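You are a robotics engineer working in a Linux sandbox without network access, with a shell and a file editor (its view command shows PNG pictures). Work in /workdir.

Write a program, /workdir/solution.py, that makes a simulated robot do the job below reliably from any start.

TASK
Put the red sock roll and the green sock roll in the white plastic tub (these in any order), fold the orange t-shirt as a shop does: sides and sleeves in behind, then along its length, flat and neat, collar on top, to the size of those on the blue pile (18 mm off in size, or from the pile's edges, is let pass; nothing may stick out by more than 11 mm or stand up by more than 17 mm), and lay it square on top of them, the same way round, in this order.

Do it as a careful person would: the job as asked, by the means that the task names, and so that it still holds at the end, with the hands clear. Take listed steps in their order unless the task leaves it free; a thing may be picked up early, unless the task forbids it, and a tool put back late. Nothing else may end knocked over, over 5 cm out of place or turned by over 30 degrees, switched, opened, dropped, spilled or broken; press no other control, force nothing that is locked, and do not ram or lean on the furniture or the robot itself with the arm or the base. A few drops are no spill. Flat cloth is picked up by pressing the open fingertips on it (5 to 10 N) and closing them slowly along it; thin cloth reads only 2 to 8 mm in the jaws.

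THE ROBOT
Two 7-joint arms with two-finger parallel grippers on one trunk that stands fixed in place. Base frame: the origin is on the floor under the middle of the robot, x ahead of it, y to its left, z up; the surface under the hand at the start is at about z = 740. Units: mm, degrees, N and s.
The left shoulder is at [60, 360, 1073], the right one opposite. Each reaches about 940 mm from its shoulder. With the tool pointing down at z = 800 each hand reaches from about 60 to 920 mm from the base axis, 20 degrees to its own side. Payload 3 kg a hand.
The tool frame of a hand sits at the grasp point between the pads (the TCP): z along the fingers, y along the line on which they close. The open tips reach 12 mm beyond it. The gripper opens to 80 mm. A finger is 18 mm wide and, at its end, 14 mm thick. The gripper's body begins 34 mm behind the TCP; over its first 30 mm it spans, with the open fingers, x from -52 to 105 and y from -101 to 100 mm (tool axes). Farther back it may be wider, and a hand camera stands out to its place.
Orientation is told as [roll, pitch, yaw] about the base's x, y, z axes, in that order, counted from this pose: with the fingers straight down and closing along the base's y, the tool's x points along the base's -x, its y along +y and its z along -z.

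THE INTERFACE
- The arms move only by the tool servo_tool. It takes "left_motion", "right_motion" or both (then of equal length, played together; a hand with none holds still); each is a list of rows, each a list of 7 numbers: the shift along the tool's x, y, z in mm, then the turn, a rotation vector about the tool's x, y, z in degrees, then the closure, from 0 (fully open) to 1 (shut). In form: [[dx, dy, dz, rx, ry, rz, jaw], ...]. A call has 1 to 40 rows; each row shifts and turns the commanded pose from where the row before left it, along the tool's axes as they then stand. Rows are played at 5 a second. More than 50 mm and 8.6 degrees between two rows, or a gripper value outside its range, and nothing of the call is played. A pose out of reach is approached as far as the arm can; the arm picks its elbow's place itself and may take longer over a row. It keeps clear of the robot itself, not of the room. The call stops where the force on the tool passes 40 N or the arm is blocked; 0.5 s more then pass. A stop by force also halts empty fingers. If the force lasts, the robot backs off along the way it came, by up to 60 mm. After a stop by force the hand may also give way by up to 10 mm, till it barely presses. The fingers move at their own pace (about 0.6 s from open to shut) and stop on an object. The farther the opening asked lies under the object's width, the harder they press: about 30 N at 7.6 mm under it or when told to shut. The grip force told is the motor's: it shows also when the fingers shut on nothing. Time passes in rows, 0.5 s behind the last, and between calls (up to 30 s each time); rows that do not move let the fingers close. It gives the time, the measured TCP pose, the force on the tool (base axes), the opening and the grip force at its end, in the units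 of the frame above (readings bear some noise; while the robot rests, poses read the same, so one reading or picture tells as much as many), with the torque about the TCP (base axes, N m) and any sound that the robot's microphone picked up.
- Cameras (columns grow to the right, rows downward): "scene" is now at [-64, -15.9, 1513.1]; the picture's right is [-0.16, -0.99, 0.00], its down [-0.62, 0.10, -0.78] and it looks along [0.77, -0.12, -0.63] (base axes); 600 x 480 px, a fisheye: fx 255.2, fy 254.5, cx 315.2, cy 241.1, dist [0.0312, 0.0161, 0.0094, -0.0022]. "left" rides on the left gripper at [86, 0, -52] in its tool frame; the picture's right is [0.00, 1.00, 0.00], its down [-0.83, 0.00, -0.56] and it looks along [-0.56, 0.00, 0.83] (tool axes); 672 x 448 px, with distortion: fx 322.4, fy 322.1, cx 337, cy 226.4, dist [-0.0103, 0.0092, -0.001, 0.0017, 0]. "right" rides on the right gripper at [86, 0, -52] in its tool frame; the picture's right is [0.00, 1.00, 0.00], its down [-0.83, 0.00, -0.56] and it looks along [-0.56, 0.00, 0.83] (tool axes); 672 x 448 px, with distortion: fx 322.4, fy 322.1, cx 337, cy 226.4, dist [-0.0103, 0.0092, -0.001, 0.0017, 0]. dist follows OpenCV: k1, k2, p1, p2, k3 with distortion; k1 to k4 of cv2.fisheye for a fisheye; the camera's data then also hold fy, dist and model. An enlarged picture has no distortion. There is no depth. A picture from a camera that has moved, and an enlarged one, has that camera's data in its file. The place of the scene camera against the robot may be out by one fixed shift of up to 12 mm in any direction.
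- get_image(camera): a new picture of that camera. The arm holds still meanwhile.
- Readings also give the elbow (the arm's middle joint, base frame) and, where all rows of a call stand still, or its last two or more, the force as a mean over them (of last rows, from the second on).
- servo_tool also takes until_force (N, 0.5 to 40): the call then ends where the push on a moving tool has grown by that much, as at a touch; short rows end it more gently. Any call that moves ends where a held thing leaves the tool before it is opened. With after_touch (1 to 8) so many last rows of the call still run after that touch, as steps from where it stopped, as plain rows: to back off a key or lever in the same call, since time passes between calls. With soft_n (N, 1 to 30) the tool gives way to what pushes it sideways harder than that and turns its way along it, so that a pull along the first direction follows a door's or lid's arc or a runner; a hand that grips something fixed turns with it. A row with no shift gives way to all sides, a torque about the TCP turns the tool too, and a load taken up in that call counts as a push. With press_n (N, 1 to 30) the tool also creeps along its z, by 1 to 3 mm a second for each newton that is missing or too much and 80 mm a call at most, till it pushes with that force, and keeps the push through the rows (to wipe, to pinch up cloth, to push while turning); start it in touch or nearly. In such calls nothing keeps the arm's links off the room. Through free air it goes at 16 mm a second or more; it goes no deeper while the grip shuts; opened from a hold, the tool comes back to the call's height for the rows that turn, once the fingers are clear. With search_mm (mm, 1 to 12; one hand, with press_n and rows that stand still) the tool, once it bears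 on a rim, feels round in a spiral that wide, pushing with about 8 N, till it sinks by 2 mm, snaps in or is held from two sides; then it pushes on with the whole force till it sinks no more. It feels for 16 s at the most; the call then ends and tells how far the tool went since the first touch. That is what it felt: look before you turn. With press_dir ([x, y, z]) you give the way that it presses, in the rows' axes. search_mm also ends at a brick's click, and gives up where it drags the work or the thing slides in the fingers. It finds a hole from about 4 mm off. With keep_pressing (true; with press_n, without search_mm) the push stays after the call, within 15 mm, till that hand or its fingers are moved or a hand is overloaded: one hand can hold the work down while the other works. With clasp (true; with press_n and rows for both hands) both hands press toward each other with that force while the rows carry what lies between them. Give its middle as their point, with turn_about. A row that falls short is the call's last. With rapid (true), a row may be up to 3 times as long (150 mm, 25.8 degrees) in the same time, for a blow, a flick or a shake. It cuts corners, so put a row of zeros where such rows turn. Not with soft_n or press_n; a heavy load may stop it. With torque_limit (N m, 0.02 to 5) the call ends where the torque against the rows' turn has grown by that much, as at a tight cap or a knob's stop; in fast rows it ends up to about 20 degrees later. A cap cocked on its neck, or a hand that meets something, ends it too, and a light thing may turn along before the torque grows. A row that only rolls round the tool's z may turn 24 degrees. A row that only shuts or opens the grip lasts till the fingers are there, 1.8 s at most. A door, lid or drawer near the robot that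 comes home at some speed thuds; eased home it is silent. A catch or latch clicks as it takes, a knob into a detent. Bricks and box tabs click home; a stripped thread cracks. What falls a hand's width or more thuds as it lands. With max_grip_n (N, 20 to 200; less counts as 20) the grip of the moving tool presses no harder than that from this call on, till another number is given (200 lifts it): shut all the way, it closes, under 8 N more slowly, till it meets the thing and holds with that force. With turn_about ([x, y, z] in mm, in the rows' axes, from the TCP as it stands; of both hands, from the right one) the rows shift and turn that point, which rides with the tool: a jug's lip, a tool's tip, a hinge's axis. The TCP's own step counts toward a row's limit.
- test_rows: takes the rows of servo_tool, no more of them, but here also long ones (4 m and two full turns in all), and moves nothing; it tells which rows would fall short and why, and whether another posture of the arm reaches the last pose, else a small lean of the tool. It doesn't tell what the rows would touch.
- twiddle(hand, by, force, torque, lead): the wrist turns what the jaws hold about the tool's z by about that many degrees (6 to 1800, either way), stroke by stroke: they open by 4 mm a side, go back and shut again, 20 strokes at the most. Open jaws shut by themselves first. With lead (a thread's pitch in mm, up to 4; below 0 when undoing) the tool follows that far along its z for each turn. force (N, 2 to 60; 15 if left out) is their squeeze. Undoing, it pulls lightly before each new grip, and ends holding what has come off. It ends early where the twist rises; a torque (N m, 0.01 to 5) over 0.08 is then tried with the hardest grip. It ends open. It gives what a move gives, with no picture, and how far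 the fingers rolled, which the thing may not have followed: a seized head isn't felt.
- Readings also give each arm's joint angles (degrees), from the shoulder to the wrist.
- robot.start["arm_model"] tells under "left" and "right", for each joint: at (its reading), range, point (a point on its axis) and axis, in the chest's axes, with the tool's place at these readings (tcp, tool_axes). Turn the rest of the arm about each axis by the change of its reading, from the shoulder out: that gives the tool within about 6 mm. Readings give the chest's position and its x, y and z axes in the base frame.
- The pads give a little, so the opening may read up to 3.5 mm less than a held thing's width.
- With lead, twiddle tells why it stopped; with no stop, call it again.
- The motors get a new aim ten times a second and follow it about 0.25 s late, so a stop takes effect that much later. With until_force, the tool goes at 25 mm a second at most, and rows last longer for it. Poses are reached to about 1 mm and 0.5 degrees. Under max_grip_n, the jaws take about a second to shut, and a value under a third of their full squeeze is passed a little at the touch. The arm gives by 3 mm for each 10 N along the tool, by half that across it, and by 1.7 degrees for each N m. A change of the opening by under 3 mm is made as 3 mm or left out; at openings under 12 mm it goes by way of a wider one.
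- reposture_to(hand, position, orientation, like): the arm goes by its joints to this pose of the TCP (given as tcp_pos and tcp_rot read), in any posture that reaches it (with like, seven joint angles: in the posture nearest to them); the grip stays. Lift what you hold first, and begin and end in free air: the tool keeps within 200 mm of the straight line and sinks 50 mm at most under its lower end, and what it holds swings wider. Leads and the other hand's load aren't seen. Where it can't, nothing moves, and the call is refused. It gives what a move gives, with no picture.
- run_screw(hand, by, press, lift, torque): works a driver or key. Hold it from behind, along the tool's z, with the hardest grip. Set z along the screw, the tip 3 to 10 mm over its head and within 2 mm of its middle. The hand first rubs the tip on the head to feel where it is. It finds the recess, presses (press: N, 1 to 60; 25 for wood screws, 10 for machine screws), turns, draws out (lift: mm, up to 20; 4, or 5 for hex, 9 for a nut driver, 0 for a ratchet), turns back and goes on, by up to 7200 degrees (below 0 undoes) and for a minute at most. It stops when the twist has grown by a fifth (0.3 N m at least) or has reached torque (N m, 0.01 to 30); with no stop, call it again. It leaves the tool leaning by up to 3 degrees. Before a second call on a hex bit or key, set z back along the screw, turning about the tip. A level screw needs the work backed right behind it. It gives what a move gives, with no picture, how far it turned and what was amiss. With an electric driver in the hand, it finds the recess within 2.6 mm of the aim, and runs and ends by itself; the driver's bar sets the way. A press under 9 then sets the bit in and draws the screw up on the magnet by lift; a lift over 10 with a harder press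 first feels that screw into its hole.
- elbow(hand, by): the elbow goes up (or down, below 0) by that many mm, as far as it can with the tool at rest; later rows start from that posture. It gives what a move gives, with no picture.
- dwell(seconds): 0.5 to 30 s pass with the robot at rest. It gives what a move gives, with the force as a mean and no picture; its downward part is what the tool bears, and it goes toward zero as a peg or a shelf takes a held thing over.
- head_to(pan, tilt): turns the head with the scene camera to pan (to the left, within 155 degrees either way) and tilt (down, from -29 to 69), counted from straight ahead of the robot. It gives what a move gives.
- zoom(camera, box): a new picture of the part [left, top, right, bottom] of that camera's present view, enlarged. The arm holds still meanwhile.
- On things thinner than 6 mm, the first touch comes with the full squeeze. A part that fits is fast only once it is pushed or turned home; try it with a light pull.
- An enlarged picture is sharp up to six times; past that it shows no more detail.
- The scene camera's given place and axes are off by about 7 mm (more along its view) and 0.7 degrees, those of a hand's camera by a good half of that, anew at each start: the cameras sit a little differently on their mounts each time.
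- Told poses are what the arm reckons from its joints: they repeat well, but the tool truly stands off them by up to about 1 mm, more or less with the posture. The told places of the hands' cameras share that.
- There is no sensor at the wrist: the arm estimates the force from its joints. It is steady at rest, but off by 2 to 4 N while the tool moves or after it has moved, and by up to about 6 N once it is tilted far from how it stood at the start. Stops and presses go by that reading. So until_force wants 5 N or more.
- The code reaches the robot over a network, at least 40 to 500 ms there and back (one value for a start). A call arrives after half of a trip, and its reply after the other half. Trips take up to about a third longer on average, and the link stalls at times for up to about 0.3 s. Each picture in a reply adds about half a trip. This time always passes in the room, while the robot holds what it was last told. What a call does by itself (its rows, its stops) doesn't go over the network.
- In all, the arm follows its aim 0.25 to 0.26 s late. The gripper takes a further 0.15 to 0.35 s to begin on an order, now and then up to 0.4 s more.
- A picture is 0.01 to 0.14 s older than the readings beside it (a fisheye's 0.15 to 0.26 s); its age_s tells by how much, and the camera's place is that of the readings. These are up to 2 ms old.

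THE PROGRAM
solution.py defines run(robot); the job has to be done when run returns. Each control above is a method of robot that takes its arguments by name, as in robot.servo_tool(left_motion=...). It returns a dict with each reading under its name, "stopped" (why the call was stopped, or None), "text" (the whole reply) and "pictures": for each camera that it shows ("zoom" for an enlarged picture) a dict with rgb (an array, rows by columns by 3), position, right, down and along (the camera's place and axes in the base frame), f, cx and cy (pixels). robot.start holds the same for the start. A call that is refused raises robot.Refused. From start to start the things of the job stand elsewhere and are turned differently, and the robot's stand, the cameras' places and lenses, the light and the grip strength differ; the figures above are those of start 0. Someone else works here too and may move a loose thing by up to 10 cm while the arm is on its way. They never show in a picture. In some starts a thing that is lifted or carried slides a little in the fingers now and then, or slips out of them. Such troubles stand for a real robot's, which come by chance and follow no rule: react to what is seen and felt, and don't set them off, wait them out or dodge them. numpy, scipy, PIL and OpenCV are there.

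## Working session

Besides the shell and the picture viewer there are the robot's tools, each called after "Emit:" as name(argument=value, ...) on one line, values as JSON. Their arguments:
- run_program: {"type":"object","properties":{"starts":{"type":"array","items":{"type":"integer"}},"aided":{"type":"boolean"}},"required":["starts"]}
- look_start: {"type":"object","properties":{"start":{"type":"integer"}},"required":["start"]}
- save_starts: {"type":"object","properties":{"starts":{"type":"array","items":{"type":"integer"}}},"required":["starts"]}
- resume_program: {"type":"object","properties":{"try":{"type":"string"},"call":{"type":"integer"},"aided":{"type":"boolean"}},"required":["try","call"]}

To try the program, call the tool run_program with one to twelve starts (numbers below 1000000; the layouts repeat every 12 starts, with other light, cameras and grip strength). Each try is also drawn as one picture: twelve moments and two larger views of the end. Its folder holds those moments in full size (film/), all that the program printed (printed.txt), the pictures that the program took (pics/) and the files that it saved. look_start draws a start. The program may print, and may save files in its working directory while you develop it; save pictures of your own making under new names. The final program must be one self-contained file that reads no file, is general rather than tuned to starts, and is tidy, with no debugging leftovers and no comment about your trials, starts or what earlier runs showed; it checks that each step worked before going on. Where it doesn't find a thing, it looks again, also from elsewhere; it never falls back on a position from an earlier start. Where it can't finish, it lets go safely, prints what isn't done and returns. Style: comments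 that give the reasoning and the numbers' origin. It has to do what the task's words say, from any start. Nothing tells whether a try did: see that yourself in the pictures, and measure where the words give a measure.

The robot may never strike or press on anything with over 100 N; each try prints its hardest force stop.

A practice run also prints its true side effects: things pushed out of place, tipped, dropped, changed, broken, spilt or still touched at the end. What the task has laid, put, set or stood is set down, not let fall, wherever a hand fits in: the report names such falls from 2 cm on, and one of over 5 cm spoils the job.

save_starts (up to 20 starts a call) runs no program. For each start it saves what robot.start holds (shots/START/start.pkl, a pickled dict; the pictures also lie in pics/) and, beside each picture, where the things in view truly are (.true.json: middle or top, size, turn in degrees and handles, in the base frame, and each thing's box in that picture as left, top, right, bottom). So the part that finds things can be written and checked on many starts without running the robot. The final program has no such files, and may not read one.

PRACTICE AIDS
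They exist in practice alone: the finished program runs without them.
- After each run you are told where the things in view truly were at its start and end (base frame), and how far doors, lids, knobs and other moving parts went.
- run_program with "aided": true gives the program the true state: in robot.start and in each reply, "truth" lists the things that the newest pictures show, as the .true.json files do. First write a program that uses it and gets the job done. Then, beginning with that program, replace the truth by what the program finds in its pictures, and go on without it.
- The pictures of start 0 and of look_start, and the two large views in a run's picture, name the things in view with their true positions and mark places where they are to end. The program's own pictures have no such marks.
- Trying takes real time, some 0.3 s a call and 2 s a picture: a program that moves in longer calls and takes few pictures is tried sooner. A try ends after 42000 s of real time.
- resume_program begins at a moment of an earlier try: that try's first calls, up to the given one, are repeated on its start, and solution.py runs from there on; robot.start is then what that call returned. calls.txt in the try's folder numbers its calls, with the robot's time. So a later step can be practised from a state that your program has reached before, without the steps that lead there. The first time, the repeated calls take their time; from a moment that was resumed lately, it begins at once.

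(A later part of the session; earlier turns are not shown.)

```bash
cd /workdir; ls; wc -l src/*.py
```

```text
__pycache__
build.sh
colstat.py
dev.py
ed.py
fake.py
hm2.py
hm3.py
hmap.py
kin.py
layouts.py
mkstate.py
mont.py
packet.py
pics
pk.py
planview.py
pv9.py
runs
shots
show.py
sim
solution.py
src
src_v1
src_v10
src_v11
src_v2
src_v3
src_v4
src_v5
src_v6
src_v7
src_v8
src_v9
stage.py
start0
t1.py
t_clash.py
t_e.py
t_edges.py
t_face.py
t_face2.py
t_fail.py
t_fake7.py
t_find.py
t_fit.py
t_hang.py
t_neat.py
t_p.py
t_probe.py
t_reach.py
t_sock.py
t_sock2.py
t_tub.py
t_wood.py
view
    76 src/a_head.py
   197 src/b_arms.py
   117 src/base0.py
   254 src/c_vision.py
   197 src/d_cell.py
   139 src/e_socks.py
   141 src/f_outline.py
   114 src/g_cloth.py
   229 src/h_open.py
   262 src/i_fold.py
    94 src/j_run.py
    64 src/spy.py
     1 src/starts.py
     3 src/state.py
    16 src/x1.py
    49 src/x10.py
    47 src/x11.py
    23 src/x12.py
    37 src/x13.py
    29 src/x14.py
    50 src/x15.py
    78 src/x16.py
    38 src/x17.py
    56 src/x18.py
    61 src/x19.py
    19 src/x2.py
    36 src/x3.py
    58 src/x4.py
    32 src/x5.py
    43 src/x6.py
    45 src/x7.py
    47 src/x8.py
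    74 src/x9.py
  2726 total
```

```bash
cd /workdir; cat src/g_cloth.py; cat src/i_fold.py
```

```text
# ---------------------------------------------------------------- handling cloth

PINCH_FORCE = 8.0                             # flat cloth wants 5 to 10 N
PINCH = 40.0                                  # opening that gathers a ridge of 20 mm between the pads
RIDGE = PINCH / 2
LOOSE = 48.0                                  # opening that lets a bunch of cloth go
AJAR = 16.0                                   # and one that just frees a ridge
LAYING_CANT, STROKE = 21.0, 45.0              # let go upright, a pinched edge stays standing or rolls back
PLY = 0.95                                    # what each ply of cloth adds to the reading of shut jaws


def pinch_pose(cell, hand, xy, ridge, opening=PINCH, slack=0.0, level=TABLE):
    """The best pose that pinches up a ridge with about that bearing at the flat point xy.

    The hand leans where reach or the things on the table ask for it, rather about the line of
    closing than along it, since both tips should touch.
    """
    options = [(abs(tilt) + 3 * abs(cant) + 0.8 * abs(off) + 0.1 * abs(yaw - ridge), yaw, tilt, cant)
               for off in np.arange(-slack, slack + 1, 10.0) for k in range(-2, 3)
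               for yaw in [ridge + off + 180 * k] if yaw_fits(hand, xy, yaw)
               for tilt in range(-36, 21, 4) for cant in (-12, -6, 0, 6, 12)]
    for _, yaw, tilt, cant in sorted(options):
        p = touching(pose(xy, level, yaw, opening, tilt * heading(yaw) + cant * across(heading(yaw))), level)
        if wrist_distance(hand, p) <= WRIST_REACH and clearance(p, cell.obstacles()) >= 5:
            return p
    raise Trouble("the %s hand cannot pinch at %s" % (hand, np.round(xy)))


def pinch(cell, plies=4, **grips):
    """Press the open tips on the cloth and shut them. A hand that caught too little tries again, wider and slower.

    A ridge of both the shirt's front and back has four plies. Held by one of them, the other would slide askew.
    """
    arms = cell.arms

    def above(height, speed):
        return {**{h: drawn_back(p, height) for h, p in grips.items()}, "speed": speed}

    arms.must(above(85, ROW_SHIFT), above(35, 25), above(8, 14))
    used = {}
    for closing_rows, wider in ((1, 8.0), (3, 18.0), (3, None)):
        here = {h: arms.at(h) for h in grips}
        used.update({h: p[6] for h, p in here.items()})
        # Pressing creeps at 16 mm a second or more. Seven rows cover the last 8 mm and build up the force.
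        if not arms.go({**here, "rows": 7}, {**{h: changed(p, opening=SHUT) for h, p in here.items()}, "rows": closing_rows},
                       press_n=PINCH_FORCE):
            arms.go({h: changed(arms.at(h), opening=SHUT) for h in grips})
        least = (plies - 1) * PLY if wider else 0.0
        grips = {h: p for h, p in grips.items() if not arms.holds(h) or arms.width(h) < least}
        if not grips:
            return used
        if wider:
            opened_wider = {h: changed(arms.at(h), opening=min(p[6] + wider, OPEN)) for h, p in grips.items()}
            arms.go({h: drawn_back(changed(p, opening=SHUT), 4) for h, p in opened_wider.items()},
                    {h: drawn_back(p, 4) for h, p in opened_wider.items()}, {h: drawn_back(p, 8) for h, p in opened_wider.items()})
    raise Trouble("a pinch caught no cloth")


def pinch_tip(cell, hand, tip, inward):
    """Take a corner of the shirt, with the ridge running into the cloth."""
    ridge = -90 * SIDE[hand] + wrap(bearing(inward) + 90 * SIDE[hand])
    pinch(cell, **{hand: pinch_pose(cell, hand, tip + 17 * inward, ridge, 46.0, slack=40.0)})


def carry(cell, *legs, **options):
    """Move hands that hold the shirt, and make sure that they still do."""
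    holding = [h for h in HANDS if cell.arms.holds(h)]
    done = cell.arms.go(*legs, **options)
    if not all(cell.arms.holds(h) for h in holding if cell.arms.opening[h] == SHUT):
        raise Trouble("the shirt slipped out of the fingers")
    if not done and not options:
        raise Trouble("a move with the shirt was cut short: %s" % (cell.arms.now["stopped"] or "out of reach"))
    return done


def release(poses):
    """The legs that let the cloth go at these poses and rise from it."""
    loose = {h: changed(p, opening=LOOSE) for h, p in poses.items() if h in HANDS}
    return [loose, {**{h: changed(p, z=p[2] + 40) for h, p in loose.items()}, "speed": 20},
            {h: changed(p, z=max(p[2] + 60, CLEAR)) for h, p in loose.items()}]


def canted(leg, forward, share=1.0):
    """The leg with the wrists leading that way, which tips the pinched edge forward."""
    return {**leg, **{h: changed(leg[h], lean=leg[h][4:6] - share * LAYING_CANT * forward) for h in HANDS}}


def lay_off(leg, forward):
    """The legs that let a fold's edge go from canted hands, so that it falls that way.

    As the fingers open, the hands move on, and the rear finger, which is the higher one, strokes the edge down.
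    """
    ajar = {h: changed(leg[h], opening=AJAR) for h in HANDS}
    wide = {h: changed(p, xy=p[:2] + STROKE * forward, opening=AJAR + 40) for h, p in ajar.items()}
    return [ajar, {**wide, "rows": 3}, {**{h: changed(p, z=p[2] + 40) for h, p in wide.items()}, "speed": 16},
            {h: changed(p, z=p[2] + 105) for h, p in wide.items()}]


def keep_one(cell):
    """Open and park the hands, but for one that has hold of the shirt. Returns that hand, or None."""
    arms = cell.arms
    kept = next((h for h in HANDS if arms.holds(h)), None)
    arms.go({h: changed(arms.at(h), opening=OPEN) for h in HANDS if h != kept})
    if kept:
        cell.travel(**{OTHER[kept]: cell.parked(OTHER[kept])})
    else:
        cell.rest()
    return kept


def look(cell, hand, y, z=TABLE + 3):
    return Sight(cell.view(hand, y), z, cell.front + 4)


# ---------------------------------------------------------------- folding
# The shirt lies face down along the table, collar to the right, with its far side folded in.
# The near side is folded in too, then the hem is laid on the shoulders, so the sleeves stay flat.
# Held by both corners of its open end, the packet cannot come undone: it is turned over onto the pile.

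WIDTH = 210.0                                 # the pile's shirts look 205 to 215 mm wide
PACKET = 238.0                                # and 228 to 244 mm long
SIZE_PLAY, STICK_OUT = 15.0, 11.0             # of the task's 18 mm, 3 are left for errors of measuring
INSET = 18.0                                  # the near fold lies this far inside the table's edge
LOOP = 9.0                                    # cloth that goes into the round of a fold
SIDE_DEPTH, SIDE_PINCH, SIDE_HEIGHT = 12.0, 30.0, 28.0
CREASES = 196.0                               # from fold to fold; their rounds add about 10 mm
APART = 178.0                                 # least distance at which the arms pass each other
STANCE = {"left": (0.0, 0.0, 20.0), "right": (8.0, -6.0, 27.0)}
FAR_POSTURE, NEAR_POSTURE = [10, 40, 10, 88, -20, 40, -160], [0, 10, 0, 145, -25, -5, 25]    # elbows up and out
CANT = 3.0
HEM_PINCH, HEM_SHORT, HEM_LIFT, HEM_HEIGHT = 36.0, 26.0, 200.0, 34.0
END_PINCH, END_FROM, END_HEIGHT = 46.0, 19.0, 32.0
ROOM = 85.0
LAY_ON, LAY_LEFT = 10.0, 2.0


def fold_near_side(cell, sight, top, hem):
    """Draw the shirt in by its near cuff and hem corner, and lay that side over.

    Each hand gathers the edge into a ridge that runs along the fold, which unfolds when it is let go.
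    """
    span = (60.0, LENGTH - 20)
    fold = top.at(np.c_[sight.edge(top, 1, *span), span])
    lie = Lie(fold[0], bearing(fold[1] - fold[0]))
    grips = {"right": top.at((SIDE_DEPTH + 4 - CUFF[0][0], CUFF[0][1] + 3)), "left": hem.at((SIDE_DEPTH - HALF_WIDTH, LENGTH - 11))}
    for grip in grips.values():               # the outer finger has to come down on the table
        grip[0] = max(grip[0], cell.front + 5 + SIDE_PINCH / 2)
    aside, down = (dict(zip(grips, v)) for v in lie.pattern(list(grips.values())).T)
    flap = {h: -aside[h] - SIDE_PINCH / 2 - CREASES for h in HANDS}   # from the fold to the inner finger
    note("far fold", top.pattern(fold[0]), hem.pattern(fold[1]), lie, flap["right"], flap["left"], grips["right"])
    if not (110 < flap["right"] < 185 and 30 < flap["left"] < 95):
        raise Trouble("the far side is not folded as it should be")
    pinch(cell, plies=2, **{h: pinch_pose(cell, h, grips[h], lie.turn - 180 * (h == "left"), SIDE_PINCH) for h in HANDS})
    held = {h: cell.arms.at(h) for h in HANDS}

    def at(share, rise, speed):
        return {**{h: pose((cell.front + INSET - flap[h] + share * (2 * flap[h] - LOOP), cell.hem - 11 - down["left"] + down[h]),
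                           TABLE + 14 + (SIDE_HEIGHT - 14) * share + rise * (flap[h] - 18), p[3] + 90 - lie.turn, SHUT) for h, p in held.items()}, "speed": speed}

    # The arc stays a tenth inside the circle about the fold, so that the rest of the shirt is not pulled.
    end = canted(at(1, 0, 18), heading(0))
    carry(cell, {h: changed(p, z=TABLE + 14) for h, p in held.items()}, at(0, 0, 26), at(0.12, 0.55, 30), at(0.5, 0.85, 30),
          canted(at(0.85, 0.55, 30), heading(0), 0.5), end, *lay_off(end, heading(0)))


def pinch_end(cell, far, lie, sides, edge, opening):
    """Pinch both corners of an end of the folded shirt, the hand far behind the other.

    The outer fingers come down that far down the lie. Returns the poses, and how much cloth lies between
    there and the inner fingers. The arms pass each other only with their cameras turned away from each
    other, if the far hand leans no more than its reach needs and the near one leans back.
    """
    arms, inward = cell.arms, -np.sign(edge)
    asides = np.mean(sides) + np.array([0.5, -0.5]) * max(APART, sides[1] - sides[0] - 36)
    grips = {}
    for hand, aside, turn, least in zip((far, OTHER[far]), asides, STANCE[far], (0.0, STANCE[far][2])):
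        spot = lie.at((aside, edge + inward * opening / 2))
        turn += lie.turn - 90
        # A small cant brings the outer finger down to the table while the inner one is on the cloth.
        # A leaning finger touches with its rear corner.
        poses = [touching(pose(spot + min(tilt, 8) * heading(turn), TABLE, turn - 180 * SIDE[hand] * (hand == far), opening,
                               inward * CANT * across(heading(turn)) + tilt * heading(turn))) for tilt in np.arange(least, 36.0)]
        grips[hand] = next((p for p in poses if wrist_distance(hand, p) <= WRIST_REACH - 7), poses[-1])
    ready = {h: changed(p, xy=p[:2] + (0, 150 * SIDE[h]), z=CLEAR + 60) for h, p in grips.items()}
    for hand in sorted(HANDS, key=lambda h: -SIDE[h] * ready[h][1]):
        arms.reposture(hand, ready[hand], FAR_POSTURE if hand == far else NEAR_POSTURE)
    arms.must(ready)
    arms.raise_elbows()
    used = pinch(cell, **grips)
    held = {h: arms.at(h) for h in HANDS}
    return ({h: changed(p, lean=p[4:6] - inward * CANT * heading(lie.turn)) for h, p in held.items()},
            {h: (opening + used[h]) / 2 for h in HANDS})


def lengthwise(sight):
    """The box round a folded shirt that lies along the table, and a lie at its middle."""
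    box = box_round(sight.points, TABLE).turned_like(90.0)
    return box, Lie(box.middle, box.turn)


def shifted(held, before, after, places, **leg):
    """A leg that takes hands, held on a lie before, to places (aside, down, z) on the lie after, turned with it."""
    turn = after.turn - before.turn
    return {**{h: pose(after.at(places[h][:2]), places[h][2], p[3] + turn, SHUT, p[4] * heading(turn) + p[5] * across(heading(turn)))
               for h, p in held.items()}, **leg}


def see_collar(cell, guess, sides_in_view):
    """The lie of the strip's collar end, which the far hand's camera sees past the hem that it holds."""
    sight = Sight(cell.picture("left"), TABLE + 4, cell.front - 20)
    aside, down = guess.pattern(sight.points).T
    tips = np.sort(down[np.abs(aside) < 80])[3] - GRID
    band = aside[(down > tips + 40) & (down < tips + 70) & (np.abs(aside) < 135)]
    return Lie(guess.at((np.percentile(band, [0.5, 99.5]).mean() if sides_in_view else 0.0, tips)), guess.turn)


def fold_in_half(cell, leeway):
    """Take the hem and lay it on the shoulders."""
    sight = look(cell, "left", cell.hem - 150, TABLE + 8)
    box, lie = lengthwise(sight)
    near, far = (sight.edge(lie, side, -200.0, 220.0) for side in (-1, 1))
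    note("strip", box, near, far, far - near, [sight.ends(lie, aside)[1] for aside in range(-80, 81, 20)])
    if np.abs(far - near - WIDTH).max() > 20 + leeway or box.width > WIDTH + 35 + leeway or abs(box.length - LENGTH - 6) > 20 + leeway:
        raise Trouble("the sides are not folded as they should be")
    hem = np.median([sight.ends(lie, aside)[1] for aside in range(-80, 81, 20)])
    held, bites = pinch_end(cell, "left", lie, (near[1], far[1]), hem + 2, HEM_PINCH)
    asides = {h: lie.pattern(p[:2])[0] - (near[1] + far[1]) / 2 for h, p in held.items()}
    # The cloth in the pinch unfolds forward when it is let go.
    ends = {h: HEM_SHORT + bites[h] - 2 for h in HANDS}

    def at(collar, back, height, speed):
        return shifted(held, lie, collar, {h: (asides[h], ends[h] + back, TABLE + height) for h in HANDS}, speed=speed)

    # Lifted high and to the left, the hem draws the strip along, which makes room for the pile.
    collar = Lie((cell.front + INSET + WIDTH / 2 - 2, -5.0), 90.0)
    first = {**{h: changed(p, z=TABLE + 30) for h, p in held.items()}, "speed": 16}
    held["right"][4] += 5                     # higher up, the near hand needs more lean to pass the far arm
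    # On a low arch the stiff strip would push its own collar along.
    carry(cell, first, at(collar, 290, 100, 34), at(collar, 300, HEM_LIFT, 34), at(collar, 215, 205, 38), at(collar, 120, 178, 38))
    collar = see_collar(cell, collar, True)
    note("collar", collar)
    carry(cell, at(collar, 45, 115, 34))
    collar = see_collar(cell, collar, False)
    note("collar", collar)
    forward = -heading(collar.turn)
    end = canted(at(collar, 0, HEM_HEIGHT, 18), forward)
    carry(cell, canted(at(collar, 10, 66, 26), forward, 0.55), end, *lay_off(end, forward))
    cell.rest()
    return collar


def check_packet(sight, box, leeway):
    """The folded shirt has the pile's size, and nothing sticks out of it."""
    sides = sight.sides(box)
    usual = np.median(sides, axis=1)
    lengths, widths = np.array([box.length, usual[0] + usual[2]]), np.array([box.width, usual[1] + usual[3]])
    out = (np.array([box.length, box.width] * 2) / 2 - usual).max()
    note("neat", box, lengths, widths, out, (usual - sides.min(1)).max())
    if np.abs(lengths - PACKET).max() > SIZE_PLAY + leeway or np.abs(widths - WIDTH - 6).max() > SIZE_PLAY + 2 + leeway:
        raise Trouble("the shirt is not folded to the pile's size")
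    if out > STICK_OUT + leeway or (usual - sides.min(1)).max() > 22 + leeway:
        raise Trouble("the folded shirt's edges are not straight")


def see_packet(cell, collar):
    sight = Sight(cell.view_down("left", collar.at((0.0, 70.0)), TABLE + 40), TABLE + 12, cell.front - 20)
    return sight, *lengthwise(sight)


# ---------------------------------------------------------------- stacking

def bring_pile(cell, collar):
    """Push the pile to within the left hand's reach, but leave room for the hands at the packet's open end."""
    cell.travel(left=cell.parked("left"))
    pile = cell.find("pile", "right")
    goal = pile.moved((min(pile.middle[0], cell.front + 155), collar.origin[1] - ROOM - 15 - pile.width / 2), 3.0)
    cell.slide_pile("pile", goal, 16.0)
    note("pile", cell.boxes["pile"], goal)
    cell.rest()


def left_behind(cell, hand, lie, spot):
    """Whether the hand's camera sees cloth on the table just outside of the spot that it has lifted."""
    picture = cell.picture(hand)
    flat = lie.at(lie.pattern(spot) + np.mgrid[-6:37:3.0, -22:0:3.0].reshape(2, -1).T * (SIDE[hand], 1))
    columns, rows = project(picture, np.c_[flat, np.full(len(flat), TABLE + 3)])
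    share = map_coordinates(coloured(picture, "orange"), [rows, columns], order=1).mean()
    note("behind", share)
    return share > 0.15


def turn_onto_pile(cell, collar):
    """Take the packet by the corners of its open end, and turn it over onto the pile."""
    for deeper in (0.0, 14.0, None):
        if deeper is None:
            raise Trouble("the shoulders do not come up with the hem")
        sight, box, lie = see_packet(cell, collar)
        near, far = (sight.edge(lie, side, -90.0, 90.0) for side in (-1, 1))
        note("packet", box, near, far, far - near, [sight.ends(lie, a) for a in (-85, -57, 0, 57, 85)], lie.pattern(collar.origin))
        tips = lie.pattern(collar.origin)[1] if not deeper else min(sight.ends(lie, aside)[0] for aside in (-57, 57)) - 3
        held, bites = pinch_end(cell, "right", lie, (near[0], far[0]), tips + END_FROM, END_PINCH + deeper)
        middle = lie.at(((near[0] + far[0]) / 2, np.mean([lie.pattern(p[:2])[1] for p in held.values()])))
        asides = {h: Lie(middle, lie.turn).pattern(p[:2])[0] for h, p in held.items()}

        def lifted(xy, turned, height, speed):
            return shifted(held, lie, Lie(xy, lie.turn - turned), {h: (asides[h], 0.0, TABLE + height) for h in HANDS}, speed=speed)

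        # The hands begin to turn as they rise, since the arms would meet higher up.
        onward = heading(lie.turn)
        carry(cell, {**{h: changed(p, z=TABLE + 25) for h, p in held.items()}, "speed": 14}, lifted(middle + 34 * onward, 11, 95, 26))
        if not any([left_behind(cell, h, lie, held[h][:2]) for h in HANDS]):
            break
        back = canted(lifted(middle + (END_PINCH / 2 + 10) * onward, 0, HEM_HEIGHT, 20), -onward, 0.6)
        carry(cell, back, *lay_off(back, -onward))
        cell.rest()
    pile = cell.boxes["pile"]
    goal = Lie(pile.middle, pile.turn)
    fold = np.median([sight.ends(lie, aside)[1] for aside in range(-80, 81, 20)])
    reaches = {h: fold - (tips + END_FROM + bites[h]) for h in HANDS}      # from the fold to the inner fingers
    hang = np.mean(list(reaches.values())) + 20
    ends = {h: reaches[h] - PACKET / 2 + LAY_ON for h in HANDS}
    top = pile.top - TABLE + hang + 22
    note("laying", fold, tips, hang, ends["left"], ends["right"])

    def laying(back, height, speed):
        places = {h: (asides[h] - LAY_LEFT, ends[h] - back * hang, pile.top + max(height * hang, END_HEIGHT)) for h in HANDS}
        return canted(shifted(held, lie, goal, places, speed=speed), heading(goal.turn), 1 - height)

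    # The fold comes down 20 mm short of its place, and is drawn there while the hands still bear most of the weight.
    # The rest of the way is that of a hanging chain that is laid down without sliding.
    carry(cell, lifted(middle + 25 * onward, 33, 170, 32), lifted(middle - 10 * onward, 55, top, 32),
          lifted(goal.at((0.0, -box.length / 2 - 20)), lie.turn - goal.turn, top, 30))
    end = laying(0, 0, 18)
    carry(cell, laying(1.04, 0.97, 20), laying(0.74, 0.86, 30), laying(0.41, 0.65, 30), laying(0.2, 0.43, 30), laying(0.065, 0.24, 24),
          end, *lay_off(end, heading(goal.turn)))
    cell.rest()


def see_stack(cell):
    """A sight of the shirt on the pile, its box, and the pile's box.

    The shirt hides most of the pile, which is taken to have moved just as far as its bare parts ask.
    """
    pile = cell.boxes["pile"]
    picture = cell.view_down("right", pile.middle, pile.top + 40)
    blue = coloured(picture, "blue")
    cloth = np.maximum(blue, cv2.dilate(coloured(picture, "orange"), np.ones((5, 5))))
    bare = points_of(opened((plan(picture, pile.top - 5, blue) > 0.5) & (plan(picture, TABLE + 10, cloth) > 0.5), 3))
    bare = bare[pile.gap(bare) < 130]
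    if len(bare) > 20:
        rim = cv2.convexHull(bare.astype(np.float32))[:, 0]
        by = least_squares(lambda k: np.r_[np.maximum(pile.moved(pile.middle + k[:2], pile.turn + k[2]).gap(rim), 0), k * (0.15, 0.15, 0.4)], np.zeros(3)).x
        pile = cell.boxes["pile"] = pile.moved(pile.middle + by[:2], pile.turn + by[2])
    sight = Sight(picture, pile.top + 14, 0.0)
    box = box_round(sight.points, pile.top).turned_like(pile.turn)
    note("stacked", box, pile, len(bare))
    return sight, box, pile


def off_square(box, pile):
    """How far the worst corner of the folded shirt lies from its place, along or across the pile."""
    return np.abs(np.subtract(pile.local(box.corners()), pile.local(box.moved(pile.middle, pile.turn).corners()))).max()


def check_stack(cell, leeway):
    sight, box, pile = see_stack(cell)
    end = Lie(box.middle, box.turn)
    ring = max(sight.ring(Lie(end.at((aside, box.length / 2 - 5)), box.turn + 180)) for aside in (-12, 0, 12))
    note("square", off_square(box, pile), ring)
    check_packet(sight, box, leeway)
    if off_square(box, pile) > SIZE_PLAY + leeway:
        raise Trouble("the shirt does not lie square on the pile")
    if ring < FRONT_RING and not leeway:
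        raise Trouble("the collar does not lie flat on top")
```

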